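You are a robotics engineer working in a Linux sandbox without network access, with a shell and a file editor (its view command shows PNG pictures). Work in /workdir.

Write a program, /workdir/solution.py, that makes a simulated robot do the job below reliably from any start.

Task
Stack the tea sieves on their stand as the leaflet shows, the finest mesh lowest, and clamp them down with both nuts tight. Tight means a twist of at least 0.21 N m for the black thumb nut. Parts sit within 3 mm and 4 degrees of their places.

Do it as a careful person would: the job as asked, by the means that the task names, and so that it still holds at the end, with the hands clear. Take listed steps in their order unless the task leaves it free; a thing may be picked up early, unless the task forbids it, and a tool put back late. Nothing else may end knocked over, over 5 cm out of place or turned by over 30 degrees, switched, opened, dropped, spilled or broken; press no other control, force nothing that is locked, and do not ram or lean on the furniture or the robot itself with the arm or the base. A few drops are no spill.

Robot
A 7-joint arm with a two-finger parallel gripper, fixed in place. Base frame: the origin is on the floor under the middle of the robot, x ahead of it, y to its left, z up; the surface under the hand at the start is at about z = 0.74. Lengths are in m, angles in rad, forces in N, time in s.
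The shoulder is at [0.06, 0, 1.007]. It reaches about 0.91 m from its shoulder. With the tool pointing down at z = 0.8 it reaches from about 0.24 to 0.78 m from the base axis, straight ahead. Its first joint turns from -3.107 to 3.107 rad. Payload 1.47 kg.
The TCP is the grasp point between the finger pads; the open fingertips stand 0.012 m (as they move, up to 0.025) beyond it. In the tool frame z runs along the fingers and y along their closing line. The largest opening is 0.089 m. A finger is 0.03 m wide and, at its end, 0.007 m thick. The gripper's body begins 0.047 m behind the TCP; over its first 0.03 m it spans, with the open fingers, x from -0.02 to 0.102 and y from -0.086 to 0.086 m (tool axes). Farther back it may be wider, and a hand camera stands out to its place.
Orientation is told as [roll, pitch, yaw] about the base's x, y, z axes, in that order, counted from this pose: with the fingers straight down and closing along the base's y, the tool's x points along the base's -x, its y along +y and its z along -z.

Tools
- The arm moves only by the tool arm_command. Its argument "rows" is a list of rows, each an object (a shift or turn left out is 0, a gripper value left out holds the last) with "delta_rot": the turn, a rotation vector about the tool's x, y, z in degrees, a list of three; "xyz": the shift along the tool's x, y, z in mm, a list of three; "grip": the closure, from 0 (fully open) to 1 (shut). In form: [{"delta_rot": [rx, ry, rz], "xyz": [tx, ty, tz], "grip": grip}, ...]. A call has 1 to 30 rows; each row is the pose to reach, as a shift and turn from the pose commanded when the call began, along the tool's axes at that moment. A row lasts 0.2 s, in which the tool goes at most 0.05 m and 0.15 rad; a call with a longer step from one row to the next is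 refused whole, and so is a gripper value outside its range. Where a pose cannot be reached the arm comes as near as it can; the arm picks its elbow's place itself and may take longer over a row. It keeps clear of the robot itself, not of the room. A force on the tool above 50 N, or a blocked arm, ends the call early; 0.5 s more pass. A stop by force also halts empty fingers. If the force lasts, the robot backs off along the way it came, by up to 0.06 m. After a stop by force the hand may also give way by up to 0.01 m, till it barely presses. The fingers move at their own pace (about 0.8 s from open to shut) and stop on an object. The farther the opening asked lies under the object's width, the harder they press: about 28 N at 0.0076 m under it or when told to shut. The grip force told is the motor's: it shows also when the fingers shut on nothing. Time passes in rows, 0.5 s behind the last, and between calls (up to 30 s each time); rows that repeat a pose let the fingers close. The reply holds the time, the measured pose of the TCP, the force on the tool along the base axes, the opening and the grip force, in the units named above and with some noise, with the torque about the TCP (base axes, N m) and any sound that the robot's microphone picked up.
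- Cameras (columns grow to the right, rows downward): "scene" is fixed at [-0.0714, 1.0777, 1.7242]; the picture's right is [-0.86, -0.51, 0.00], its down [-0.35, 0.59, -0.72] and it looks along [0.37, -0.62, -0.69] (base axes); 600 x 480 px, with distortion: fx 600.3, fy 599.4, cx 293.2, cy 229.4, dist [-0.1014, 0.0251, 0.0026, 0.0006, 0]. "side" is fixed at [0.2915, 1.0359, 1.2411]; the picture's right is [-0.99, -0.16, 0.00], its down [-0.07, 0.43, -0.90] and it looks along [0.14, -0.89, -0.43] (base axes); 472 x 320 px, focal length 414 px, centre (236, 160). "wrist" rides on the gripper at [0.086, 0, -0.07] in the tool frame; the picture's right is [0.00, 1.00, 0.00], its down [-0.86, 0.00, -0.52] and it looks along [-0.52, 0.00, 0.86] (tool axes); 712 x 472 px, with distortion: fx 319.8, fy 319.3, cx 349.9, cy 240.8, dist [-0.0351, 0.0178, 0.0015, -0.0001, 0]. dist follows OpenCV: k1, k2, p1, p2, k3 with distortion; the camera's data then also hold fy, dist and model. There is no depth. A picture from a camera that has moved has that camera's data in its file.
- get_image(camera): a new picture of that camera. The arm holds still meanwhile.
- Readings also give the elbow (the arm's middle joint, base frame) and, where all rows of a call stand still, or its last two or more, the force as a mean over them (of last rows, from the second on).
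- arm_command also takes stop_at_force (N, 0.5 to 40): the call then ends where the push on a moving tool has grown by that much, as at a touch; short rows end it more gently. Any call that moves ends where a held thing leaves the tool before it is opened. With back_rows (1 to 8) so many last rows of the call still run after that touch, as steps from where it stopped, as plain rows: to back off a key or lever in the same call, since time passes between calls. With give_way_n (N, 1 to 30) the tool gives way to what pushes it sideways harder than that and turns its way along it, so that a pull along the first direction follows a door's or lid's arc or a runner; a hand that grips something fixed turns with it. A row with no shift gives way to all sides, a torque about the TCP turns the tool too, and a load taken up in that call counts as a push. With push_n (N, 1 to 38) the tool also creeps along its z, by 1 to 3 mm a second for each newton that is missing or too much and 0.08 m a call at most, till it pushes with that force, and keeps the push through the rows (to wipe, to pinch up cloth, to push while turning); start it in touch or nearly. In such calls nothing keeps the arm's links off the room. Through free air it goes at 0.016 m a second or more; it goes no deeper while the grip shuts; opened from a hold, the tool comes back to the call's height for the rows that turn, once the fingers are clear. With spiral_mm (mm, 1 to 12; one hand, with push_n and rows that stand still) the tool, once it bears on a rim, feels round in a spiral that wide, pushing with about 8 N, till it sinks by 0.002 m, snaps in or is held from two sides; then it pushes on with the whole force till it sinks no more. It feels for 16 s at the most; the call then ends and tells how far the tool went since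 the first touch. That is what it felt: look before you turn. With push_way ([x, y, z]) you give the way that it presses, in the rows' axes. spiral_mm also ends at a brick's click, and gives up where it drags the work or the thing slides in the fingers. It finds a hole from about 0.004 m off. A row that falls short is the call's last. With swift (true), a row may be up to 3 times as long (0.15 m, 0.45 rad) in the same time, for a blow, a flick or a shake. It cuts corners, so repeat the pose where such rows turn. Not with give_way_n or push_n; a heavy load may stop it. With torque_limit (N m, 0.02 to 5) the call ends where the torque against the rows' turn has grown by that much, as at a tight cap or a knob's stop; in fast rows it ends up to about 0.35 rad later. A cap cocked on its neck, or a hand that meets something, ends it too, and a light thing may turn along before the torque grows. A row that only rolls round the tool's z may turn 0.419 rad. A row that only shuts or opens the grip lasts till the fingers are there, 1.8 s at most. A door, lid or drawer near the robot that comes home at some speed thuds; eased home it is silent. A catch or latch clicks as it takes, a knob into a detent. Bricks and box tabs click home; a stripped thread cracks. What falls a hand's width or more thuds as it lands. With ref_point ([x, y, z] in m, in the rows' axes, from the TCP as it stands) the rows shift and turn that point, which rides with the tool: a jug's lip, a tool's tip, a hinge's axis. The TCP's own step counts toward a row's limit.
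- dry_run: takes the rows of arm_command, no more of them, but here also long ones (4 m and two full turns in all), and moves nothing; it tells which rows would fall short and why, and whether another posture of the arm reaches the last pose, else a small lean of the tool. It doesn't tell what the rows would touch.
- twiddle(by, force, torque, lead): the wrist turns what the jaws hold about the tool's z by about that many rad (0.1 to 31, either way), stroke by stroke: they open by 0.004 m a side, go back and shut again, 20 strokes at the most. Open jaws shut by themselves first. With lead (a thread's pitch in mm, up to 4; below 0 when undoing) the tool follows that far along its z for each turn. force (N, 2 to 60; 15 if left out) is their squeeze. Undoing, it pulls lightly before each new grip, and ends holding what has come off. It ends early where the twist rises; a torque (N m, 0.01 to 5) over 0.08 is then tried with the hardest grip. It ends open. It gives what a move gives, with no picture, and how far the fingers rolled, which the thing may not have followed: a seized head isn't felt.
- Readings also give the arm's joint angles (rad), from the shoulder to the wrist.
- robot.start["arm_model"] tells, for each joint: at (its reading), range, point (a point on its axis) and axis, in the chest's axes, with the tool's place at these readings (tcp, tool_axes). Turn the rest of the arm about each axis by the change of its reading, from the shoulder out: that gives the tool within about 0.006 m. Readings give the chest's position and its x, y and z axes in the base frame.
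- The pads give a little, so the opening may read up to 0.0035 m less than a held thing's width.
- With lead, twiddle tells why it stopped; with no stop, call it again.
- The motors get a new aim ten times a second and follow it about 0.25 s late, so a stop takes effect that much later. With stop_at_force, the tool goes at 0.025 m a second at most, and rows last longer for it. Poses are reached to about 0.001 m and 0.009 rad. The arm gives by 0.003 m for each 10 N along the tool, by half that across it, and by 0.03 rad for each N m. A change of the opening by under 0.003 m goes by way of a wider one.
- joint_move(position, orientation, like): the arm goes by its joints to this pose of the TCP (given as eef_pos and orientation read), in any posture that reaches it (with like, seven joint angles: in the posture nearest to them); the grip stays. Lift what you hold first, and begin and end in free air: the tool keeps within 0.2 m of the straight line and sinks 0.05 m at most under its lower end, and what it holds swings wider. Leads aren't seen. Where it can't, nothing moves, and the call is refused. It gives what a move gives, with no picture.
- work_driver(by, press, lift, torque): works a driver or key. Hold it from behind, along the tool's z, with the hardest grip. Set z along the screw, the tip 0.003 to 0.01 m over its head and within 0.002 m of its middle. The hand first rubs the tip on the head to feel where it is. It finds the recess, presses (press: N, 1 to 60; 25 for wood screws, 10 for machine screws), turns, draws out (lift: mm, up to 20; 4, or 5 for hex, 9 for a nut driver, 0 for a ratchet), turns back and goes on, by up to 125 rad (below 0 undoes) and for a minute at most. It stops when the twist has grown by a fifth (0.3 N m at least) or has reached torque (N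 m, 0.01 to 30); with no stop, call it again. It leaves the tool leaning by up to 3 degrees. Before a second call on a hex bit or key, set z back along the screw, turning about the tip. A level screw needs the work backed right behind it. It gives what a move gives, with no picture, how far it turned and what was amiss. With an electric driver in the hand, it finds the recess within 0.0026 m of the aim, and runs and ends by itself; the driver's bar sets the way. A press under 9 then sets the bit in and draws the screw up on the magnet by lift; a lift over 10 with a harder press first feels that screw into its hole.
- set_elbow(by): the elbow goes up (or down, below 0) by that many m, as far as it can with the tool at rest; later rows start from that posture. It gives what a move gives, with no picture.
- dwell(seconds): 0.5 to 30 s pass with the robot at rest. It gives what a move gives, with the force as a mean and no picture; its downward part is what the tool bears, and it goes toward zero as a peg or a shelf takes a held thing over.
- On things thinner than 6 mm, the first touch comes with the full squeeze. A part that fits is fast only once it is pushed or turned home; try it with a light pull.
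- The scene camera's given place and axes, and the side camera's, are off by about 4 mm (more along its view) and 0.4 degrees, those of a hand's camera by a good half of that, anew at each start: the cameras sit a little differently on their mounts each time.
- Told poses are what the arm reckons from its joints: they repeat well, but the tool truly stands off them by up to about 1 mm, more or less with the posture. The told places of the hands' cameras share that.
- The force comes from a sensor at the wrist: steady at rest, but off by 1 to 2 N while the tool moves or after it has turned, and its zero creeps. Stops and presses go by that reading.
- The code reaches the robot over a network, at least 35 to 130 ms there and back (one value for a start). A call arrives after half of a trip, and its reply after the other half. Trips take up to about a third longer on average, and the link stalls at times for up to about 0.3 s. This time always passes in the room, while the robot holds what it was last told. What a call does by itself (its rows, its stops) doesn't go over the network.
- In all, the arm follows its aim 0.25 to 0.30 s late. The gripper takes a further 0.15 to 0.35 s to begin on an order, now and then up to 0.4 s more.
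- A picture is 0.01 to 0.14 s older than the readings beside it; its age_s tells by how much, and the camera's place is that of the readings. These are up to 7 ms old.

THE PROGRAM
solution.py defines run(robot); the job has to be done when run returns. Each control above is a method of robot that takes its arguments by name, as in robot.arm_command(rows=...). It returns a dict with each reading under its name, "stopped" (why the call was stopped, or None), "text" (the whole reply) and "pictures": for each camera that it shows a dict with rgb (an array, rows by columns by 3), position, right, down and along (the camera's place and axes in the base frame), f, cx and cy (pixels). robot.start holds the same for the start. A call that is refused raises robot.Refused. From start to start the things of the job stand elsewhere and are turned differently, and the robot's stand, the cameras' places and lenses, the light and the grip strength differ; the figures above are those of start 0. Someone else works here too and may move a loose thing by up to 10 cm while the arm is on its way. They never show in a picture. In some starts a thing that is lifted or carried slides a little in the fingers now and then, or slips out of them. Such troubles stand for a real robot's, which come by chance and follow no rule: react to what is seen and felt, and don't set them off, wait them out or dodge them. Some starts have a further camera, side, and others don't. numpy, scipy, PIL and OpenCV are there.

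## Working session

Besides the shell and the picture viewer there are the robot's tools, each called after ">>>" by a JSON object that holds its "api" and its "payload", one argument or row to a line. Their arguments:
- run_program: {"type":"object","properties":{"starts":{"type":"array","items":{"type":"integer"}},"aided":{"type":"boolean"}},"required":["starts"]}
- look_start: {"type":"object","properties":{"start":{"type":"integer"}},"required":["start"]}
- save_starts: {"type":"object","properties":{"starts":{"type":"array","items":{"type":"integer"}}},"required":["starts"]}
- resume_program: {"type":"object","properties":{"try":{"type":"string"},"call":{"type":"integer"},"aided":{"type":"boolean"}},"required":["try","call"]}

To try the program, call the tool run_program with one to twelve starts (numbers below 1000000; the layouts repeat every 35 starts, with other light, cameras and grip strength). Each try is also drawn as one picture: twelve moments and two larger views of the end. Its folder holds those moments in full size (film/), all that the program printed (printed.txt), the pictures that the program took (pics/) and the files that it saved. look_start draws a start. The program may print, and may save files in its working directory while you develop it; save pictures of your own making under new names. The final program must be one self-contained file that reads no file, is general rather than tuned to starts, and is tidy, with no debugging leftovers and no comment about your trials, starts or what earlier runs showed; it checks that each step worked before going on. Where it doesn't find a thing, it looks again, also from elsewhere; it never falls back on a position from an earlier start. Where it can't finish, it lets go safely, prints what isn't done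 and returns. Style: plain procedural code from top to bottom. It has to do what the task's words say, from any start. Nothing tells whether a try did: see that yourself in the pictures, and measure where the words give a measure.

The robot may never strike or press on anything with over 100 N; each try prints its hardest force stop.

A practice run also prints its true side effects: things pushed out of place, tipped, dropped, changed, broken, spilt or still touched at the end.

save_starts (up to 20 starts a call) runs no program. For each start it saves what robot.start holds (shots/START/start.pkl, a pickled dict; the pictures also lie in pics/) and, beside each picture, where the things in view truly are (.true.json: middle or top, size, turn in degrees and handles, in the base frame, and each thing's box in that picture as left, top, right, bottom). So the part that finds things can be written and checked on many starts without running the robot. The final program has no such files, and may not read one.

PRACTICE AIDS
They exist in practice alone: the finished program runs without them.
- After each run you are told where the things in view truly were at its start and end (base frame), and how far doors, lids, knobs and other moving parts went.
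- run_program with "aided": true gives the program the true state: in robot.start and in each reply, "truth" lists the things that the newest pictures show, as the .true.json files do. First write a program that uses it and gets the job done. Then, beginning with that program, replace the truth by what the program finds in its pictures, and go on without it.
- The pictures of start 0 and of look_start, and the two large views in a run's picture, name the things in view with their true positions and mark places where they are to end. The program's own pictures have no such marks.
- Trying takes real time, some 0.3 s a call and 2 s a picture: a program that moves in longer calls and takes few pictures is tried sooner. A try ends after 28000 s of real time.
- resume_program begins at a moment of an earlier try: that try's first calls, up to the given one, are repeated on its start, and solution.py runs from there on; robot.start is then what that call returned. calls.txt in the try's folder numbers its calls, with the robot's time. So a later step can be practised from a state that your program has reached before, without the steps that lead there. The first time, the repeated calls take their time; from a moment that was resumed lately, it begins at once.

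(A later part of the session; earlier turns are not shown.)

```bash
cd /workdir && cat src/g_job.py
```

```text
# ---------------------------------------------------------------- looking round

def look_down(robot, place):
    """A picture from a camera at this place that looks almost straight down, with the fingers shut."""
    axes = pitched(azimuth(place) + np.pi / 2, -0.38)
    rise(robot)
    if state["reply"]["gripper_width"] > 0.003:
        grip(robot, 0.0)
    swing(robot, place - axes @ CAMERA, axes)
    return look(robot)


def calibrate(robot):
    """Find how the camera sits on its mount, from where the open fingers show in its picture."""
    for attempt in range(5):
        rise(robot)
        grip(robot, OPENING)
        view = look(robot)
        place, axes = view["tool"]
        fingers = fit([dict(view, seen=np.ones_like(view["seen"]))], dict(kind="fingers", place=place, axes=axes),
                      (0.0025, 0.002, 0.0035, 0, 0, 0))
        if fingers["share"] > 0.78:
            state["mount"] = (place - fingers["place"]) @ axes
            return True
        at = np.append(on_arc(azimuth(place), 0.45 + 0.03 * attempt, TRAVEL), 1.2 * attempt - 2.4)
        swing(robot, at[:3], attitude(at))
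    return False


def survey(robot, radius, first):
    """Look along the table both ways, to its ends, and note the stand, the parts and whatever else is there."""
    views = [look_down(robot, on_arc(first, radius, TABLE + 0.45))]
    for way in (1, -1):
        turn, view = first, views[0]
        while abs(turn + way * 0.4) < 2.0:
            colours, seen = sample(view, np.array([on_arc(turn + way * 0.3, r, TABLE) for r in np.linspace(0.35, 0.8, 20)]))
            if np.sum(is_table(colours) & seen) < 2:
                break
            turn += way * 0.4
            view = look_down(robot, on_arc(turn, radius, TABLE + 0.45))
            views.append(view)
    stand = find_stand(views, SHOULDER + (0.1, 0, 0), 0.8)
    if stand and ("stand" not in state or apart(stand["place"], state["stand"]["place"]) > 0.004):
        take_stand(stand)
    if "stand" in state:
        remember(find_parts(views, state["stand"]["place"], 0.6))
        map_room(views)
    return stand is not None


def take_stand(stand):
    """Note the stand's pose, keeping its two rods' names."""
    yaw = yaw_of(stand["axes"])
    if "stand" in state and stand["axes"][:, 0] @ state["stand"]["axes"][:, 0] < 0:
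        yaw += np.pi
    state["stand"] = dict(stand, axes=level(yaw), place=np.array([*stand["place"][:2], TABLE + ROD_TOP]))


def gauge_stand(robot):
    """Measure the stand closely, from two opposite sides just over its rods."""
    for attempt in range(3):
        stand, views = state["stand"], []
        first = min(yaw_of(stand["axes"]) + np.array([-0.7, 0.7, np.pi - 0.7, np.pi + 0.7]),
                    key=lambda heading: abs(station(stand["place"], heading)[3] - np.pi / 2))
        for heading in (first, first + np.pi):
            at = station(stand["place"] + UP * 0.052 - 0.03 * level(heading)[:, 0], heading)
            if views:
                follow(robot, between([here(), at]), settle=True)
            else:
                visit(robot, at, 0.0)
            views.append(look(robot))
        stand = fit(views, fit(views, stand, (0.004, 0.004, 0, 0, 0, 0.03)), (0.001, 0.001, 0.001, 0.004, 0.004, 0.005))
        if stand["share"] > (0.4 if "bar" in state["done"] else 0.5):
            take_stand(stand)
            state["gauged"] = True
            return True
        stand = find_stand(views, stand["place"], 0.25)
        if stand:
            take_stand(stand)
        else:
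            survey(robot, 0.55, azimuth(state["stand"]["place"]))
    return False


def track_stand(view):
    """Follow small shifts of the stand in a picture from over the stack. False if it isn't there."""
    stand = fit([view], state["stand"], (0.002, 0.002, 0, 0, 0, 0.015))
    if stand["share"] > 0.65:
        take_stand(stand)
    return stand["share"] > 0.3


def remember(things):
    state["parts"] = things + [old for old in state["parts"] if all(apart(old["place"], t["place"]) > 0.03 for t in things)]


def forget(thing):
    state["parts"] = [old for old in state["parts"] if old is not thing]


def recall(part):
    return next((thing for thing in state["parts"] if part_of(thing["kind"]) == part), None)


def on_stack(view, kind):
    """The part, if the picture shows it lying on top of the stack."""
    thing = dict(kind=kind, place=seat_of(kind), axes=state["stand"]["axes"])
    for spread in (1, 2.5):
        found = fit([view], thing, np.array([0.002, 0.002, 0.003, 0.04 * (kind != "bar"), 0.04, 0.02 * (kind == "bar")]) * spread)
        if found["share"] > 0.6 and found["place"][2] > thing["place"][2] - 0.008:
            if kind not in CUPS or cup_name([view], found) == kind:
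                return found
    return None


def is_seated(view, thing):
    """True if a part on the stack lies level, all the way down and in the middle. The bar has its rods for that."""
    seat = seat_of(thing["kind"])
    flat = fit([view], dict(thing, axes=level(yaw_of(thing["axes"]))), (0.001, 0.001, 0.002, 0, 0, 0))
    centred = thing["kind"] == "bar" or apart(flat["place"], seat) < 0.0023
    return centred and flat["place"][2] - seat[2] < 0.002 and flat["share"] > 0.5


def search(robot, part):
    """Look for a part: where it was last seen, among the cups that may be misnamed, and then all over the table."""
    names = [thing["kind"] for thing in state["parts"]] + state["done"]
    spots = [state.pop("last seen")] if "last seen" in state else []
    spots += [t["place"] for t in state["parts"] if part in CUPS and t["kind"] in CUPS and names.count(t["kind"]) > 1]
    for spot in spots:
        radius = np.clip(apart(spot, SHOULDER), 0.36, 0.6)
        view = look_down(robot, on_arc(azimuth(spot) + 0.05 / radius, radius, TABLE + 0.42))
        remember(find_parts([view], spot, 0.35))
        if recall(part):
            return recall(part)
    for radius, turn in ((0.55, 0.2), (0.42, 0.0)):
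        survey(robot, radius, azimuth(state["stand"]["place"]) + turn)
        if recall(part):
            return recall(part)
    return None


def recognise(view, thing):
    """A part as a close picture shows it now, or None."""
    part = part_of(thing["kind"])
    if is_on_stack(thing):
        return on_stack(view, part)
    found = refine(view, thing)
    if found["share"] > 0.7 and (part not in CUPS or cup_name([view], found) == part):
        return found
    near = find_parts([view], thing["place"], 0.18)
    remember([other for other in near if part_of(other["kind"]) != part])
    return min((t for t in near if part_of(t["kind"]) == part), key=lambda t: apart(t["place"], thing["place"]), default=None)


# ---------------------------------------------------------------- picking, carrying and placing

def holding(kind):
    return abs(state["reply"]["gripper_width"] - HOLD[kind][2]) < (0.0025 if kind in CUPS else 0.005)


def pick_up(robot, part, rod):
    """Find a part and take hold of it. Gives the plan for it, or None."""
    for attempt in range(8):
        thing = recall(part) or search(robot, part)
        if not thing:
            return None
        kind, plan = thing["kind"], make_plan(thing, rod)
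        forget(thing)
        if not plan:
            continue
        arrived = visit(robot, hover_of(plan["grasp"]), HOLD[kind][1])
        found = recognise(look(robot), thing)
        if not found:
            state["last seen"] = thing["place"]
            continue
        remember([found])
        grasp = grasp_of(found, azimuth(plan["grasp"]) - plan["grasp"][3], plan["pinch"])
        if not arrived or found["kind"] != kind or length_of(grasp - plan["grasp"]) > (0.07 if part == "nut" else 0.025):
            continue
        axes = attitude(grasp)
        if follow(robot, [(grasp[:3] - 0.026 * axes[:, 2], axes)]):
            follow(robot, [(grasp[:3], axes)], step=0.004, stop_at_force=6)
        if np.linalg.norm(state["place"] - grasp[:3]) < 0.004:
            grip(robot, 0.0)
            if holding(kind):
                forget(found)
                return dict(plan, grasp=grasp)
            grip(robot, HOLD[kind][1])
    return None


def in_hand(view, held):
    """The held part's pose in the tool's axes, as the picture shows it. A nut is too small to show."""
    if held["kind"] not in CUPS + ["lid", "bar"]:
        return held
    place, axes = view["tool"]
    spread = (0.002, 0.0005, 0.004, 0.005, 0.05, 0.01) if held["kind"] == "bar" else (0.002, 0.0005, 0.004, 0.03, 0.06, 0)
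    thing = fit([view], dict(held, place=place + axes @ held["place"], axes=axes @ held["axes"]), spread)
    if thing["share"] < 0.5:
        return held
    return dict(thing, place=(thing["place"] - place) @ axes, axes=axes.T @ thing["axes"])


def has_slid(held):
    """True if a part hangs too askew or too low in the fingers to be carried on."""
    pinch = held["axes"][:, 2] @ held["place"] / held["axes"][2, 2]
    return tilt_of(held["axes"]) > 0.12 or pinch > HOLD[held["kind"]][0] + 0.008


def set_down(robot, held):
    lowest = (state["place"] + underside(held) @ state["axes"].T)[:, 2].min()
    touch(robot, lowest - TABLE + 0.003, 5, 0.003)


def take_back(robot, plan):
    """Go back along the carry to the nearest free spot, and set the held part on the table there."""
    held, maps, end = plan["held"], heights(None), plan["end"]
    if state["place"][2] > end[2] + 0.01 and apart(state["place"], end) > 0.01:
        high = raised(end, state["place"][2] - end[2])
        follow(robot, between([here(), high, end]), step=GENTLE)
    nearest = apart(plan["route"], state["place"]).argmin()
    way = between([here(), *plan["route"][:nearest + 1][::-1]])
    for count, (place, axes) in enumerate([(state["place"], state["axes"])] + way):
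        spots = place + np.vstack([underside(held), HAND[:4]]) @ axes.T
        if maps[0][cells(spots)].max() == 0 and not state["off table"][cells(spots.mean(0))]:
            break
    follow(robot, way[:count], step=GENTLE)
    set_down(robot, held)


def tip_over(robot, heading):
    """Give the held part a quarter turn, with the camera's side going up, and set it down."""
    place, axes = state["place"], pitched(heading, -1.33)
    if follow(robot, [(place, axes), (np.array([*place[:2], TABLE + 0.042]), axes)], step=GENTLE, settle=True):
        touch(robot, 0.0185, 10, 0.002)


def roll_over(robot, heading):
    """Turn over the bar that the hand has set down feet up: stand it on one end, then lay it down the other way."""
    ahead, pads, reach, first, last = level(heading)[:, 0], np.array([0.009, 0, 0.0205]), 0.138, 0.44, -1.36

    def pose(spot, height, pitch):
        return np.array([*spot[:2], TABLE + height]) - pitched(heading, pitch) @ pads, pitched(heading, pitch)

    pinch = state["place"] + (reach - BAR[0]) * ahead
    grip(robot, 0.036)
    follow(robot, [(state["place"] + UP * 0.04, state["axes"]), pose(pinch, 0.0365, first)])
    touch(robot, 0.03, 5, 0.003)
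    grip(robot, 0.0)
    swing_up = [pose(pinch, 0.0185 + reach * math.sin(min(first - pitch, np.pi / 2)), pitch) for pitch in np.linspace(first, last, 16)]
    if not (holding("bar") and follow(robot, swing_up, settle=True) and holding("bar")):
        return
    touch(robot, 0.03, 4, 0.002)
    leans = np.linspace(first - last - np.pi / 2, np.pi / 2, 14)
    foot = state["place"] + state["axes"] @ pads + reach * math.sin(leans[0]) * ahead
    tops = np.maximum(reach * np.cos(leans) + 0.004 * np.sin(leans), (reach - 0.036) * np.cos(leans) + 0.024 * np.sin(leans))
    follow(robot, [pose(foot - reach * math.sin(lean) * ahead, top, pitch)
                   for lean, top, pitch in zip(leans, tops, np.linspace(last, 0, 14))][1:], settle=True)


def turn_over(robot, plan):
    """Set a part down on the open table, turning it toward upright if its pinch allows that."""
    kind, heading = plan["kind"], plan["heading"]
    if plan["pinch"] not in PINCHES[kind]:
        set_down(robot, plan["held"])
    elif kind == "bar upside down":
        set_down(robot, plan["held"])
        roll_over(robot, heading)
    else:
        tip_over(robot, heading)


def carry(robot, plan):
    """Carry a part low over the table, and raise it beside the stand. True if it is then held over its seat."""
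    kind, end = plan["kind"], plan["end"]
    if plan["route"] is None:
        return shift(robot, UP * 0.012, settle=True) and holding(kind)
    moved = follow(robot, between([plan["grasp"], raised(plan["grasp"], LIFT), *plan["route"][1:]]), step=GENTLE, settle=True)
    if not holding(kind):
        return False
    plan["held"] = in_hand(look(robot), plan["held"])
    if not moved or has_slid(plan["held"]):
        take_back(robot, plan)
        return False
    if plan["over"] is None:
        turn_over(robot, plan)
        return False
    over = raised(plan["over"], max(0.0, underside(plan["held"])[:, 2].max() - HOLD[kind][0] - HEIGHT[kind]))
    return follow(robot, between([end, raised(end, over[2] - end[2]), over]), settle=True) and holding(kind)


NUDGES = [np.zeros(3)] * 2 + [0.0017 * level(k * 2.4)[:, 0] for k in range(5)]


def lower_in(robot, plan):
    """Lower a held part onto its seat. If it catches, lift it a little and aim again."""
    kind, catch = plan["kind"], catch_of(plan["kind"])
    for nudge in NUDGES:
        view = look(robot)
        if not track_stand(view) and plan["route"] is not None:
            state["gauged"] = False
            return take_back(robot, plan)
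        plan["held"] = held = in_hand(view, plan["held"])
        axes = level(plan["heading"]) @ held["axes"].T
        seat = seat_of(kind) + nudge - axes @ held["place"]
        if follow(robot, [(seat + UP * (catch + 0.01), axes), (seat + UP * (catch + 0.003), axes)]):
            touch(robot, catch + 0.0045, 5, 0.0015)
        if not holding(kind) or state["place"][2] - seat[2] < 0.6 * catch:
            return
        shift(robot, UP * 0.01, settle=True)
        if not holding(kind):
            return
    touch(robot, 0.012, 4, 0.0015)


def let_go(robot, plan):
    """Open the fingers and draw them out."""
    state["last seen"] = state["place"] + state["axes"] @ plan["held"]["place"]
    grip(robot, 0.018 if plan["kind"] in CUPS else HOLD[plan["kind"]][1])
    shift(robot, UP * 0.05, settle=True)


def check_seat(robot, kind):
    """True if the part sits on the stack as it should. If it lies there askew, it is remembered."""
    view = look(robot)
    track_stand(view)
    thing = on_stack(view, kind)
    if thing and is_seated(view, thing):
        return True
    if thing:
        remember([thing])
    return False


def stack(robot, part):
    """Put one part in its place on the stand."""
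    for attempt in range(15):
        plan = (state["gauged"] or gauge_stand(robot)) and pick_up(robot, part, 0)
        if not plan:
            return False
        if carry(robot, plan):
            lower_in(robot, plan)
        let_go(robot, plan)
        if apart(state["last seen"], state["stand"]["place"]) < 0.1 and check_seat(robot, part):
            state["stack"] = min(SEATED_TOP[part], SEATED_TOP["red"] + SPIGOT)
            del state["last seen"]
            return True
        print(f"The {part} isn't in its place yet; trying again.")
    return False


# ---------------------------------------------------------------- the nuts

def twist(robot, angle, step=0.41, **options):
    """Roll the tool about its own axis; above 0 tightens. False if something stopped it."""
    count = math.ceil(abs(angle) / step)
    rows = [dict(delta_rot=[0, 0, math.degrees(angle * k / count)]) for k in range(1, count + 1)]
    return note(robot.arm_command(rows=rows, **options), (state["place"], state["axes"] @ level(angle)))


def start_nut(robot, plan):
    """Set the held nut on its rod and turn it on till it holds against a light pull. Gives the rod's place, or None."""
    axes = level(plan["heading"]) @ FLIP
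    for nudge in NUDGES[1:5]:
        seat = seat_of("nut", plan["rod"]) + nudge + UP * HOLD["nut"][0]
        follow(robot, [(seat + UP * 0.011, axes)])
        if not touch(robot, 0.016, 4, 0.0012) or not holding("nut"):
            break
        first = np.array(state["reply"]["eef_pos"])
        twist(robot, FIRST_TURN, push_n=5)
        last = np.array(state["reply"]["eef_pos"])
        state["place"] = np.array([*state["place"][:2], last[2]])
        touch(robot, -0.006, 5, 0.001)
        if not holding("nut"):
            break
        if state["reply"]["eef_pos"][2] < last[2] + 0.0013:
            return (first + last) / 2
        shift(robot, UP * 0.006)
        twist(robot, -FIRST_TURN)
    return None


def over_nut(rod, turned):
    """Where the TCP belongs to hold a nut that has been turned this far."""
    return np.array([*state["nuts"][rod][:2], TABLE + SEATED_TOP["nut"] + HOLD["nut"][0] - 0.001 - LEAD * turned / (2 * np.pi)])


def run_down(robot, rod):
    """Turn a started nut down its rod, in long strokes, till it is just clear of the bar."""
    turned, flat = FIRST_TURN, np.pi / 3
    for stroke in range(10):
        grip(robot, HOLD["nut"][1])
        twist(robot, -flat * ((here()[3] + SPIN_LIMIT + 0.1) // flat))
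        follow(robot, [(over_nut(rod, turned), level(yaw_of(state["axes"])) @ FLIP)])
        grip(robot, 0.0)
        if not holding("nut"):
            return False
        spin = here()[3]
        twist(robot, min(SPIN_LIMIT - spin, FREE_RUN + 0.2 - turned), torque_limit=0.2)
        turned += here()[3] - spin
        if turned > FREE_RUN - 1:
            return True
    return False


def screw_on(robot, rod):
    """Put a nut on a rod and run it down."""
    state["gauged"] = False
    for attempt in range(15):
        plan = (state["gauged"] or gauge_stand(robot)) and pick_up(robot, "nut", rod)
        if not plan:
            return False
        if carry(robot, plan):
            place = start_nut(robot, plan)
            if place is not None:
                state["nuts"][rod] = place
                done = run_down(robot, rod)
                let_go(robot, plan)
                del state["last seen"]
                return done
            state["gauged"] = False
            if holding("nut"):
                shift(robot, UP * 0.012)
                take_back(robot, plan)
        let_go(robot, plan)
        print("The nut isn't on its rod yet; trying again.")
    return False


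def tighten(robot, rod, torque):
    """Turn a nut on till the wrist feels this twist."""
    at = np.append(over_nut(rod, FREE_RUN + 4), -0.8)
    over = raised(at, 0.045)
    follow(robot, between([here(), raised(here(), over[2] - state["place"][2]), over])
           + [(at[:3] + UP * 0.018, level(azimuth(at) - at[3]) @ FLIP)], opening=HOLD["nut"][1])
    if touch(robot, 0.018, 6, 0.004):
        return False
    for attempt in range(2):
        reply = robot.twiddle(by=2 * np.pi, torque=torque, lead=LEAD * 1000)
        note(reply)
        if "torque" in (reply["stopped"] or ""):
            return True
    return False


# ---------------------------------------------------------------- the job

def assemble(robot):
    """Do the steps in their order, as far as they work, and note each one that is done."""
    if not calibrate(robot):
        return
    if not survey(robot, 0.55, azimuth(state["place"])) and not survey(robot, 0.42, 0.2):
        return
    for part in CUPS + ["lid", "bar"]:
        state["gauged"] &= part != "bar"
        if not stack(robot, part):
            return
        state["done"].append(part)
    for rod, step in ((-1, "first nut"), (1, "second nut")):
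        if not screw_on(robot, rod):
            return
        state["done"].append(step)
    for torque in TWISTS:
        tight = [tighten(robot, rod, torque) or tighten(robot, rod, torque) for rod in (1, -1)]
    if all(tight):
        state["done"].append("tightening")


def run(robot):
    state.clear()
    state.update(mount=np.zeros(3), parts=[], done=[], nuts={}, stack=RING_TOP, gauged=False)
    note(robot.start)
    try:
        assemble(robot)
    except robot.Refused as refusal:
        print("The robot refused a call:", refusal)
        if state["reply"]["gripper_width"] > 0.002 and state["reply"]["grip_force"] > 5:
            touch(robot, state["place"][2] - TABLE - 0.025, 5, 0.004)
            grip(robot, state["reply"]["gripper_width"] + 0.015)
    rise(robot)
    left = [step for step in STEPS if step not in state["done"]]
    print("Not done: " + ", ".join(left) if left else "The sieves are stacked and clamped.")
```

```bash
cd /workdir && cat dev/wrap.py dev/mk.sh dev/sum.sh dev/show.sh dev/h.py dev/exp7.py; ls dev runs; cat dev/t31.py dev/t32.py dev/t46.py
```

```text
# ================= DEV WRAPPER =================
import pickle as _pk, time as _tm, traceback as _tb, re as _re
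np.set_printoptions(suppress=True, linewidth=220, precision=4, legacy='1.25')
_NAME={'pan':'sieve pan','lid':'sieve lid','bar':'clamp bar','nut':'black thumb nut','stand':'sieve stand',**{c:c+' test sieve' for c in CUPS[1:]}}
_D={'n':0,'truth':None,'depth':0,'clock':0}
def _p(*a): print('  '*_D['depth']+' '.join(str(x) for x in a), flush=True)
class _Proxy:
    def __init__(s, r): s.r=r; s.start=r.start; s.Refused=r.Refused
    def __getattr__(s, name):
        f=getattr(s.r,name)
        def call(**kw):
            try: rep=f(**kw)
            except s.r.Refused as e:
                _p('!! refused',name,str(e)[:200]); raise
            _D['n']+=1
            if rep.get('truth') is not None and name=='get_image': _D['truth']=rep['truth']
            if name=='get_image':
                pics=rep['pictures']
                _pk.dump(dict(pictures=pics,truth=rep.get('truth'),mount=state['mount'],tint=state.get('tint',TABLE_RGB),opening=state['reply']['gripper_width'],stand=state.get('stand')),open(f"v{_D['n']:03d}.pkl",'wb'))
                _p(f"#{_D['n']} image")
            else:
                if name=='twiddle': _p('ROLLED',rep.get('fingers rolled'),rep.get('strokes'))
                _D['clock']=rep['clock']
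                o={k:v for k,v in kw.items() if k not in('rows','position','orientation','like')}
                h=_re.findall(r'heard[^\n]*',rep['text'])
                _p(f"#{_D['n']} t={rep['clock']:.1f} {name[:5]} {len(kw.get('rows',[]))} {o or ''} pos={np.array(rep['eef_pos'])} w={rep['gripper_width']:.4f} F={np.round(rep['ft_force'],1)} Mz={rep['moment'][2]:.3f} j7={rep['joint angles'][6] if 'joint angles' in rep else ''}",('STOP '+str(rep['stopped'])[:160]) if rep['stopped'] else '',h or '')
            return rep
        return call
def _fmt(x):
    if isinstance(x,dict) and 'place' in x and 'kind' in x:
        return f"<{x['kind']} {x['place']} yaw={math.degrees(yaw_of(x['axes'])):.1f} tilt={math.degrees(tilt_of(x['axes'])):.1f} sh={x.get('share',-1):.2f}>"
    if isinstance(x,dict) and 'grasp' in x: return f"<plan {x['kind']} pinch={np.round(x['pinch'],3)} grasp={x['grasp']} end={x['end']} seat={x['over'] is not None} cost={x['cost']:.2f}>"
    if isinstance(x,dict): return '{..}'
    if isinstance(x,_Proxy): return ''
    if isinstance(x,list): return '['+' '.join(_fmt(y) for y in x)+']'
    return str(x)
def _true(kind):
    return ' '.join(f"[{t.get('centre',t.get('middle'))} yaw={t.get('yaw')} tilt={t.get('tilt')}]" for t in (_D['truth'] or []) if t['name']==_NAME[part_of(kind)])
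def _wrap(name):
    f=globals()[name]
    def g(*a,**k):
        loud=name in _LOUD
        if loud: _p('>',name,*[_fmt(x) for x in a]); _D['depth']+=1
        t=_tm.process_time()
        try: r=f(*a,**k)
        finally:
            if loud: _D['depth']-=1
        extra=''
        kinds=[x['kind'] if isinstance(x,dict) else x for x in a if (isinstance(x,dict) and 'kind' in x) or (isinstance(x,str) and x in _NAME)]
        if name in('recognise','on_stack','in_hand','search','is_seated') and kinds: extra='TRUE '+_true(kinds[0])+' STAND '+_true('stand')
        if name=='in_hand':
            pl,ax=a[0]['tool']; extra=f"world={pl+ax@r['place']} "+extra
        if name in('gauge_stand','survey','check_seat'): extra=_fmt(state.get('stand'))+' TRUE '+_true('stand')
        if name=='track_stand': extra='share=%.2f '%_D.get('share',-1)+_fmt(state['stand'])+' TRUE '+_true('stand')
        if name=='survey': extra+='\n'+'\n'.join('      '+_fmt(x) for x in state['parts'])
        _p('<',name,_fmt(r),extra,f'cpu={_tm.process_time()-t:.1f}')
        return r
    globals()[name]=g
_LOUD=[n for n in 'calibrate survey gauge_stand search pick_up carry take_back turn_over lower_in check_seat stack start_nut run_down screw_on tighten'.split() if n in globals()]+globals().get('_MORE_LOUD',[])
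for _n in _LOUD+[n for n in 'recognise on_stack in_hand make_plan is_seated track_stand'.split() if n in globals()]: _wrap(_n)
_fit=fit
def fit(*a):
    r=_fit(*a); _D['share']=r['share']; return r
_run=run
def run(robot):
    try: _run(_Proxy(robot))
    except Exception: _tb.print_exc(file=__import__('sys').stdout); raise
    _p('END clock',_D['clock'])
    print(' '*4200)
#!/bin/sh
cd /workdir; cat src/*.py $1 dev/wrap.py > solution.py; python -c "import ast;ast.parse(open('solution.py').read())"; wc -l solution.py
#!/bin/sh
for d in /workdir/runs/$1_start*; do echo "== $(basename $d)"; grep -E "trying again|< carry False|recognise None|take_back <|> turn_over|left the tool|heard|refused|< gauge_stand False|start_nut None|run_down False|tighten False|Not done|make_plan None|on_stack None|is_seated False|< search|Error|blocked|STOP.*(50|limit )" $d/printed.txt | sed -E 's/ STAND.*//; s/^ +//; s/; the commanded.*//; s/F=\[.*STOP/STOP/' | cut -c1-190; done
#!/bin/sh
grep -v '^ *$' /workdir/runs/$1/printed.txt | sed -E 's/ STAND.*//; s/; the commanded.*//; s/STOP stopped in row/STOP/; s/the force on the tool changed by as much as was asked/force/; s/ grasp=\[[^]]*\] end=\[[^]]*\]//; s/  cpu=.*//; s/^ +//' | cut -c1-200
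import sys,glob,pickle,time,os; sys.path.insert(0,'/workdir/dev')
exec(compile(''.join(open(f).read() for f in sorted(glob.glob('/workdir/src/*.py'))),'sol','exec'))
state.update(mount=np.zeros(3),done=[],nuts={},stack=RING_TOP,parts=[])
NAME={'pan':'sieve pan','lid':'sieve lid','bar':'clamp bar','nut':'black thumb nut','stand':'sieve stand',**{c:c+' test sieve' for c in CUPS[1:]}}
def lv(f,opening=0.0):
    r=pickle.load(open(f,'rb'))
    if 'mount' in r: state['mount']=r['mount']; state['tint']=r['tint']
    v=make_view(r['pictures']['wrist'],r.get('opening',opening)); v['truth']=r.get('truth'); v['file']=f; v['extra']=r; return v
def cal(d):
    state.pop('tint',None); state['mount']=np.zeros(3); v=make_view(pickle.load(open(f'/workdir/shots/{d}/start.pkl','rb'))['pictures']['wrist'],0); v['seen'][:]=1
    f=fit([v],dict(kind='fingers',place=v['tool'][0],axes=v['tool'][1]),(.002,.002,.003,0,0,0)); state['mount']=(v['tool'][0]-f['place'])@v['tool'][1]; return f['share']
def tr(v,k): return [t for t in v['truth'] if t['name']==NAME[k]]
def bgr(im): return np.clip(im[...,::-1]*130,0,255).astype(np.uint8).copy()
def tile(ims,cols,out='/workdir/view/a.png'):
    h=max(i.shape[0] for i in ims); w=max(i.shape[1] for i in ims)
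    ims=[cv2.copyMakeBorder(i,0,h-i.shape[0],0,w-i.shape[1],0) for i in ims]
    while len(ims)%cols: ims.append(np.zeros_like(ims[0]))
    cv2.imwrite(out,np.vstack([np.hstack(ims[i:i+cols]) for i in range(0,len(ims),cols)]))
np.set_printoptions(suppress=True,linewidth=200,precision=4,legacy='1.25')
def draw(v,t,im=None,col=(0,0,255)):
    im=bgr(v['img']) if im is None else im
    eye=(v['position']-t['place'])@t['axes']
    for w,s,(p,_) in outlines(t['kind'],eye):
        for u in project(v,t['place']+p@t['axes'].T): cv2.circle(im,(int(u[0]*16),int(u[1]*16)),8,col,-1,cv2.LINE_AA,4)
    return im
STARTS=[1,7,8,9,12,16,18,19,22,28,30,31]

def nut_truth(robot, xy):
    r = robot.get_image(camera="wrist")
    T = [t for t in r['truth'] if 'nut' in t['name']]
    t = min(T, key=lambda t: apart(t['centre'], xy)); S=[x for x in r['truth'] if 'stand' in x['name']]
    return t, S[0]['yaw'] if S else None
def run(robot):
    state.clear(); state.update(mount=np.zeros(3), parts=[], done=[], nuts={}, stack=RING_TOP)
    note(robot.start); grip(robot, 0.046); shift(robot, UP*0.045, settle=True)
    for xy in XY:
        at = np.array([*xy, 0.954, -1.2])
        follow(robot, between([here(), raised(at, 0.045)]), settle=True)
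        t, _ = nut_truth(robot, xy); h = azimuth(at) - at[3]; h += wrap(6*(np.radians(t['yaw'])-h))/6
        follow(robot, [(at[:3]+UP*0.02, level(h)@FLIP), (at[:3], level(h)@FLIP)], settle=True)
        grip(robot, 0.0)
        for k in range(22):
            twist(robot, 0.03 if k < 10 else 0.06); r = robot.dwell(seconds=0.5)
            t, sy = nut_truth(robot, xy) if k % 3 == 2 else ({'yaw': ''}, '')
            print('CURVE', k, 'tool yaw %.1f' % np.degrees(r['orientation'][2]), 'Mz', r['moment'][2], 'w', r['gripper_width'], 'gf', r['grip_force'], 'F', r['ft_force'], t['yaw'], sy)
            if abs(r['moment'][2]) > 0.7: break
        twist(robot, -0.05); grip(robot, 0.046); shift(robot, UP*0.045, settle=True)
XY = [(0.503, 0.296), (0.4098, 0.3895)]
dev:
c1.py
e0.npy
e1.py
e2.py
e3.py
e4.py
e5.py
e6.py
e7.py
e8.py
e9.py
exp1.py
exp2.py
exp3.py
exp4.py
exp5.py
exp6.py
exp7.py
fitstand.py
h.py
last_solution.py
lib0.py
lib1.py
logs.py
mk.sh
mont.py
mounts.pkl
pk.py
pp.sh
show.sh
src_018
src_026
sum.sh
t1.py
t10.py
t11.py
t12.py
t13.py
t14.py
t15.py
t16.py
t2.py
t20.py
t21.py
t22.py
t23.py
t24.py
t25.py
t26.py
t27.py
t3.py
t30.py
t31.py
t32.py
t33.py
t34.py
t35.py
t36.py
t37.py
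t38.py
t39.py
t4.py
t40.py
t41.py
t42.py
t43.py
t44.py
t45.py
t46.py
t5.py
t6.py
t7.py
t8.py
t9.py
tc.pkl
truth.py
vis0.py
wrap.py

runs:
003_start0
004_start0
005_start0
006_start0
007_start0
008_start0
009_start0
010_start0
011_start0
012_start0
013_start0
014_start1
014_start12
014_start16
014_start18
014_start19
014_start22
014_start28
014_start30
014_start31
014_start7
014_start8
014_start9
015_start0
015_start1
015_start12
015_start7
016_start7
017_start7
018_start10
018_start11
018_start13
018_start14
018_start15
018_start2
018_start3
018_start4
018_start5
018_start6
018_start8
018_start9
019_start14
020_start0
021_start4
022_start4
023_start4
024_start4
025_start4
026_start6
027_start6
028_start0
029_start16
029_start17
029_start18
029_start19
029_start20
029_start21
029_start22
029_start23
029_start24
029_start25
029_start26
029_start3
030_start24
from h import *
from logs import events
import re
runs=sorted(glob.glob(sys.argv[1]))
for d in runs:
    out=[]; 
    ev=list(events([d],'on_stack'))
    for f,k,p,l in ev:
        if k is None: continue
        v=lv(f); r=v['extra']; state['stand']=r['stand']; state['stack']=SEATED_TOP[k]-0.022 if k!='bar' else .172; state['done']=[]; state['nuts']={}
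        state['stack']=min(SEATED_TOP[k],.172)
        track_stand(v); t=on_stack(v,k)
        if not t: continue
        flat=fit([v],dict(t,axes=level(yaw_of(t['axes']))),(0.001,0.001,0.002,0,0,0))
        fix=fit([v],dict(t,place=seat_of(k),axes=level(yaw_of(t['axes']))),(0.002,0.002,0,0,0,0))
        S=np.array(tr(v,'stand')[0]['centre']); T=np.array(tr(v,k)[0]['centre']); R=state['stand']['axes']
        if R[:,0]@v['tool'][1][:,0]<0: R=R@level(np.pi)
        f2=lambda x:'%4.1f,%4.1f'%tuple((x@R)[:2]*1000)
        out.append(f"{k[:3]} true {f2(T-S)} flat {f2(flat['place']-seat_of(k))} dz {1000*(flat['place']-seat_of(k))[2]:4.1f} fix {f2(fix['place']-seat_of(k))} | part err {f2(fix['place']-T)} stand err {f2(state['stand']['place']-S)}")
    print(d); print('\n'.join(out))
import sys,glob,pickle,numpy as np
N=['sieve pan']+[c+' test sieve' for c in 'black yellow green blue red'.split()]+['sieve lid','clamp bar']
for d in sys.argv[1:]:
    last=None; print(d)
    for f in sorted(glob.glob(d+'/v*.pkl')):
        T={t['name']:t for t in pickle.load(open(f,'rb'))['truth'] or []}
        if 'sieve stand' not in T: continue
        S=np.array(T['sieve stand']['centre'])
        s=' '.join(('%2.0f,%2.0f'%tuple((np.array(T[n]['centre'])-S)[:2]*1000) if n in T and np.linalg.norm((np.array(T[n]['centre'])-S)[:2])<0.01 else '     ')+' |' for n in N)+f" {S[:2]} {T['sieve stand']['yaw']}"
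        if s!=last: print(f[-8:-4],s)
        last=s
from h import *
ims=[]
for f in sys.argv[1:]:
    v=lv(f); t=tr(v,'bar')[0]; c=np.array([*t['centre'][:2],t['foot_top_z'][1]]); A=level(np.radians(t['yaw']))
    x=fit([v],dict(kind='bar',place=c,axes=A),(.002,.002,0.001,0,0,.02)); a,_=scan(v,'bar',x['place'],x['axes'],np.zeros(6),10)
    print(f,x['place']-c,x['share'],[round(fit([v],dict(kind='bar',place=c+A[:,0]*d,axes=A),(.005,.005,0,0,0,.08))['share'],2) for d in (-.02,-.01,.01,.02)]); print(a.argmax(1)-10); print((a.max(1)*100).astype(int))
    ims.append(draw(v,x))
tile(ims,2)
```

```bash
cd /workdir && dev/show.sh 029_start23 | awk '/> stack  bar/{p=1} p' | head -120
```

```text
> stack  bar
> gauge_stand 
#162 t=272.2 arm_c 2  pos=[0.3884 0.5057 1.059 ] w=0.0399 F=[-0.1  0.2 -0.6] Mz=-0.010 j7=-1.37  
#163 t=275.9 joint 0  pos=[0.3594 0.5085 1.0595] w=0.0399 F=[ 0.1  0.6 -0.3] Mz=0.000 j7=1.129  
#164 t=278.0 arm_c 3  pos=[0.3594 0.5088 0.9859] w=0.0000 F=[-0.1  0.7 -0.4] Mz=0.000 j7=1.129  
#165 image
#166 t=284.6 arm_c 28  pos=[0.4192 0.5023 0.9853] w=0.0000 F=[-0.2 -0.1 -0.3] Mz=-0.020 j7=-1.965  
#167 image
< gauge_stand True <stand [0.3893 0.505  0.933 ] yaw=134.0 tilt=0.0 sh=0.93> TRUE [[0.39, 0.505, 0.836] yaw=-46.0 tilt=0] cpu=0.2
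> pick_up  bar 0
< make_plan <plan bar pinch=[0 0 0] seat=True cost=0.10>
#168 t=286.4 arm_c 2  pos=[0.4187 0.5018 1.059 ] w=0.0000 F=[ 0.  -0.1 -0.8] Mz=0.010 j7=-1.977  
#169 t=290.7 joint 0  pos=[0.257  0.3915 1.0598] w=0.0000 F=[ 0.1  0.2 -0.4] Mz=0.000 j7=1.044  
#170 t=292.6 arm_c 6  pos=[0.2572 0.3913 0.8372] w=0.0399 F=[ 0.   0.8 -0.4] Mz=0.000 j7=1.063  
#171 image
< recognise <bar [0.277  0.3921 0.768 ] yaw=0.8 tilt=0.0 sh=0.79> TRUE [[0.296, 0.392, 0.754] yaw=-179.0 tilt=0]
#172 t=293.8 arm_c 1  pos=[0.2771 0.392  0.8037] w=0.0399 F=[-0.2  0.3 -0.1] Mz=-0.010 j7=1.073  
#173 t=295.9 arm_c 7 {'stop_at_force': 6} pos=[0.2768 0.3925 0.7776] w=0.0399 F=[-0.3  0.1  0.1] Mz=0.000 j7=1.065  
#174 t=297.4 arm_c 1  pos=[0.2768 0.3926 0.7777] w=0.0219 F=[-0.4  0.3  0.3] Mz=0.010 j7=1.065  
< pick_up <plan bar pinch=[0 0 0] seat=True cost=0.10>
> carry  <plan bar pinch=[0 0 0] seat=True cost=0.10>
#175 t=300.8 arm_c 13  pos=[0.2634 0.3839 0.8196] w=0.0219 F=[ 0.1  0.  -0.8] Mz=0.010 j7=1.88  
#176 image
< in_hand <bar [0.    0.    0.009] yaw=0.0 tilt=0.0 sh=-1.00> world=[0.2632 0.3843 0.8107] TRUE [[0.277, 0.371, 0.796] yaw=134.0 tilt=0]
#177 t=303.5 arm_c 9  pos=[0.3891 0.506  0.968 ] w=0.0219 F=[-1.6  1.3 -0.7] Mz=-0.010 j7=1.782  
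< carry True
> lower_in  <plan bar pinch=[0 0 0] seat=True cost=0.10>
#178 image
< track_stand True share=0.40 <stand [0.3893 0.505  0.933 ] yaw=134.0 tilt=0.0 sh=0.93> TRUE [[0.39, 0.505, 0.836] yaw=-46.0 tilt=0] cpu=0.0
< in_hand <bar [0.    0.    0.009] yaw=0.0 tilt=0.0 sh=-1.00> world=[0.3888 0.5066 0.9587] TRUE [[0.402, 0.493, 0.944] yaw=133.0 tilt=0]
#179 t=304.8 arm_c 2  pos=[0.389  0.506  0.9558] w=0.0219 F=[-1.7  2.2 -0.7] Mz=0.000 j7=1.782  
#180 t=306.7 arm_c 15 {'stop_at_force': 5} pos=[0.3885 0.5059 0.9526] w=0.0219 F=[-1.1  1.   0.5] Mz=0.010 j7=1.787 STOP 6: force
#181 t=307.8 arm_c 2  pos=[0.3886 0.5056 0.9626] w=0.0219 F=[-1.8  1.4 -0.6] Mz=0.000 j7=1.772  
#182 image
< track_stand True share=0.42 <stand [0.3893 0.505  0.933 ] yaw=134.0 tilt=0.0 sh=0.93> TRUE [[0.39, 0.505, 0.836] yaw=-46.0 tilt=0] cpu=0.0
< in_hand <bar [0.    0.    0.009] yaw=0.0 tilt=0.0 sh=-1.00> world=[0.3885 0.5062 0.9536] TRUE [[0.402, 0.492, 0.939] yaw=134.0 tilt=0]
#183 t=309.1 arm_c 2  pos=[0.3888 0.5055 0.9556] w=0.0219 F=[-1.6  1.7 -0.3] Mz=0.010 j7=1.773  
#184 t=310.9 arm_c 15 {'stop_at_force': 5} pos=[0.389  0.506  0.9529] w=0.0219 F=[-1.1  1.3 -0.2] Mz=-0.020 j7=1.777 STOP 6: force
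#185 t=312.0 arm_c 2  pos=[0.3885 0.5056 0.9635] w=0.0219 F=[-1.9  1.9 -0.7] Mz=0.000 j7=1.775  
#186 image
< track_stand True share=0.42 <stand [0.3893 0.505  0.933 ] yaw=134.0 tilt=0.0 sh=0.93> TRUE [[0.39, 0.505, 0.836] yaw=-46.0 tilt=0] cpu=0.0
< in_hand <bar [0.    0.    0.009] yaw=0.0 tilt=0.0 sh=-1.00> world=[0.3882 0.506  0.9543] TRUE [[0.402, 0.492, 0.94] yaw=134.0 tilt=0]
#187 t=313.3 arm_c 2  pos=[0.3897 0.5066 0.9554] w=0.0219 F=[-2.8  2.1 -0.3] Mz=-0.060 j7=1.773  
#188 t=315.2 arm_c 15 {'stop_at_force': 5} pos=[0.3897 0.5065 0.9526] w=0.0219 F=[-2.4  2.  -0.2] Mz=-0.020 j7=1.775 STOP 6: force
#189 t=316.3 arm_c 2  pos=[0.3894 0.5062 0.9615] w=0.0219 F=[-2.5  2.6 -1.7] Mz=0.010 j7=1.77  
#190 image
< track_stand True share=0.42 <stand [0.3893 0.505  0.933 ] yaw=134.0 tilt=0.0 sh=0.93> TRUE [[0.39, 0.505, 0.836] yaw=-46.0 tilt=0] cpu=0.1
< in_hand <bar [0.    0.    0.009] yaw=0.0 tilt=0.0 sh=-1.00> world=[0.3894 0.5069 0.9526] TRUE [[0.403, 0.493, 0.938] yaw=134.0 tilt=0]
#191 t=317.7 arm_c 2  pos=[0.3885 0.5057 0.9555] w=0.0219 F=[-1.9  2.2 -0.1] Mz=0.010 j7=1.778  
#192 t=319.6 arm_c 15 {'stop_at_force': 5} pos=[0.3887 0.5057 0.9527] w=0.0219 F=[-1.1  0.7  0. ] Mz=-0.020 j7=1.784 STOP 6: force
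#193 t=320.7 arm_c 2  pos=[0.3882 0.5053 0.9628] w=0.0219 F=[-1.9  2.5 -1.6] Mz=0.020 j7=1.778  
#194 image
< track_stand True share=0.38 <stand [0.3893 0.505  0.933 ] yaw=134.0 tilt=0.0 sh=0.93> TRUE [[0.39, 0.505, 0.836] yaw=-46.0 tilt=0] cpu=0.0
< in_hand <bar [0.    0.    0.009] yaw=0.0 tilt=0.0 sh=-1.00> world=[0.3879 0.5055 0.9539] TRUE [[0.401, 0.492, 0.939] yaw=134.0 tilt=0]
#195 t=322.0 arm_c 2  pos=[0.3878 0.5045 0.9568] w=0.0219 F=[-3.9  4.3  0.7] Mz=0.010 j7=1.777  
#196 t=324.0 arm_c 15 {'stop_at_force': 5} pos=[0.388  0.5048 0.9524] w=0.0219 F=[-1.2  0.9 -0.4] Mz=-0.010 j7=1.784 STOP 7: force
#197 t=325.2 arm_c 2  pos=[0.3876 0.5046 0.9627] w=0.0219 F=[-0.6  0.1 -0.8] Mz=-0.020 j7=1.784  
#198 image
< track_stand True share=0.38 <stand [0.3893 0.505  0.933 ] yaw=134.0 tilt=0.0 sh=0.93> TRUE [[0.39, 0.505, 0.836] yaw=-46.0 tilt=0] cpu=0.0
< in_hand <bar [0.    0.    0.009] yaw=0.0 tilt=0.0 sh=-1.00> world=[0.3874 0.5052 0.9536] TRUE [[0.401, 0.491, 0.939] yaw=134.0 tilt=0]
#199 t=326.5 arm_c 2  pos=[0.3898 0.5067 0.9547] w=0.0219 F=[-1.3  0.8 -1.3] Mz=0.010 j7=1.78  
#200 t=328.2 arm_c 15 {'stop_at_force': 5} pos=[0.3901 0.5072 0.9526] w=0.0219 F=[-0.5  0.9  0.6] Mz=0.000 j7=1.782 STOP 5: force
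#201 t=329.3 arm_c 2  pos=[0.3897 0.5066 0.9627] w=0.0219 F=[-2.   1.3 -0.8] Mz=-0.060 j7=1.782  
#202 image
< track_stand True share=0.42 <stand [0.3893 0.505  0.933 ] yaw=134.0 tilt=0.0 sh=0.93> TRUE [[0.39, 0.505, 0.836] yaw=-46.0 tilt=0] cpu=0.0
< in_hand <bar [0.    0.    0.009] yaw=0.0 tilt=0.0 sh=-1.00> world=[0.3895 0.507  0.9538] TRUE [[0.403, 0.493, 0.939] yaw=134.0 tilt=0]
#203 t=330.7 arm_c 2  pos=[0.3875 0.5044 0.9544] w=0.0219 F=[-1.2  1.6 -1.1] Mz=0.000 j7=1.78  
#204 t=332.5 arm_c 15 {'stop_at_force': 5} pos=[0.3877 0.5049 0.9526] w=0.0219 F=[-0.7  0.6  0. ] Mz=0.010 j7=1.784 STOP 6: force
#205 t=333.6 arm_c 2  pos=[0.3875 0.5047 0.9624] w=0.0219 F=[ 0.   0.3 -1.1] Mz=0.000 j7=1.784  
#206 t=336.4 arm_c 9 {'stop_at_force': 4} pos=[0.3879 0.5051 0.9525] w=0.0219 F=[0.2 0.2 0.7] Mz=-0.010 j7=1.784 STOP 9: force
< lower_in None
#207 t=337.9 arm_c 1  pos=[0.3879 0.5051 0.9525] w=0.0399 F=[0.1 0.2 0.2] Mz=0.010 j7=1.784  
#208 t=339.2 arm_c 3  pos=[0.3876 0.5046 1.0026] w=0.0399 F=[-0.1  0.1  0. ] Mz=-0.010 j7=1.785  
> check_seat  bar
#209 image
< track_stand True share=0.43 <stand [0.3893 0.505  0.933 ] yaw=134.0 tilt=0.0 sh=0.93> TRUE [[0.39, 0.505, 0.836] yaw=-46.0 tilt=0] cpu=0.0
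< on_stack None TRUE [[0.401, 0.492, 0.929] yaw=134.0 tilt=0]
< check_seat False <stand [0.3893 0.505  0.933 ] yaw=134.0 tilt=0.0 sh=0.93> TRUE [[0.39, 0.505, 0.836] yaw=-46.0 tilt=0] cpu=0.1
The bar isn't in its place yet; trying again.
> pick_up  bar 0
> search  bar
#210 t=340.6 arm_c 2  pos=[0.3876 0.5042 1.0587] w=0.0399 F=[-0.1 -0.2 -0.5] Mz=-0.010 j7=1.787  
#211 t=342.1 arm_c 1  pos=[0.3877 0.5045 1.0598] w=0.0000 F=[ 0.  -0.1  0.2] Mz=-0.010 j7=1.787  
#212 t=347.0 joint 0  pos=[0.3908 0.5036 1.0629] w=0.0000 F=[ 0.1 -0.8  0.3] Mz=-0.040 j7=-1.742  
#213 image
> survey  0.55 1.19287015161624
#214 t=350.7 joint 0  pos=[0.3136 0.4912 1.0921] w=0.0000 F=[ 0.2 -0.4  0.6] Mz=-0.030 j7=-1.773  
#215 image
#216 t=352.4 joint 0  pos=[0.1015 0.551  1.0918] w=0.0000 F=[ 0.1 -0.5  0.3] Mz=-0.040 j7=-1.801  
#217 image
#218 t=354.4 joint 0  pos=[0.4845 0.3539 1.0917] w=0.0000 F=[ 0.4 -0.7  0.2] Mz=-0.030 j7=-1.799  
#219 image
#220 t=355.9 joint 0  pos=[0.5891 0.1603 1.0926] w=0.0000 F=[ 0.1 -0.4  0.6] Mz=0.000 j7=-1.78  
#221 image
#222 t=358.2 joint 0  pos=[ 0.6093 -0.057   1.0922] w=0.0000 F=[ 0.  -0.2  0.1] Mz=-0.010 j7=-1.787  
#223 image
#224 t=360.6 joint 0  pos=[ 0.5446 -0.2654  1.0925] w=0.0000 F=[ 0.2 -0.1 -0.1] Mz=0.010 j7=-1.773  
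#225 image
< survey True <stand [0.3893 0.505  0.933 ] yaw=134.0 tilt=0.0 sh=0.93> TRUE [[0.39, 0.505, 0.836] yaw=-46.0 tilt=0]
<nut [0.5334 0.0916 0.761 ] yaw=21.9 tilt=0.0 sh=1.00>
<nut [0.5467 0.1859 0.761 ] yaw=3.5 tilt=0.0 sh=1.00> cpu=6.0
> survey  0.42 0.9928701516162401
#226 t=370.2 joint 0  pos=[0.3348 0.3229 1.0922] w=0.0000 F=[ 0.3 -0.1  0.1] Mz=-0.010 j7=-1.911  
#227 image
#228 t=371.6 joint 0  pos=[0.1859 0.404  1.0925] w=0.0000 F=[ 0.2 -0.6  0.3] Mz=-0.040 j7=-1.929  
#229 image
#230 t=373.2 joint 0  pos=[0.0195 0.4212 1.0924] w=0.0000 F=[ 0.1 -0.9  0.3] Mz=-0.060 j7=-1.932  
#231 image
#232 t=375.3 joint 0  pos=[0.4388 0.1893 1.0924] w=0.0000 F=[ 0.6 -0.2  0.1] Mz=0.030 j7=-1.901  
#233 image
#234 t=377.6 joint 0  pos=[0.4823 0.029  1.0921] w=0.0000 F=[ 0.4 -0.3 -0.1] Mz=0.030 j7=-1.906  
#235 image
#236 t=379.2 joint 0  pos=[ 0.4597 -0.1381  1.0921] w=0.0000 F=[ 0.2 -0.1 -0.1] Mz=0.010 j7=-1.909  
#237 image
< survey True <stand [0.3893 0.505  0.933 ] yaw=134.0 tilt=0.0 sh=0.93> TRUE [[0.39, 0.505, 0.836] yaw=-46.0 tilt=0]
<nut [0.534 0.091 0.761] yaw=18.2 tilt=0.0 sh=1.00>
<nut [0.547  0.1863 0.761 ] yaw=4.2 tilt=0.0 sh=1.00> cpu=6.9
< search None TRUE [[0.401, 0.492, 0.929] yaw=134.0 tilt=0]
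< pick_up None
< stack False
```

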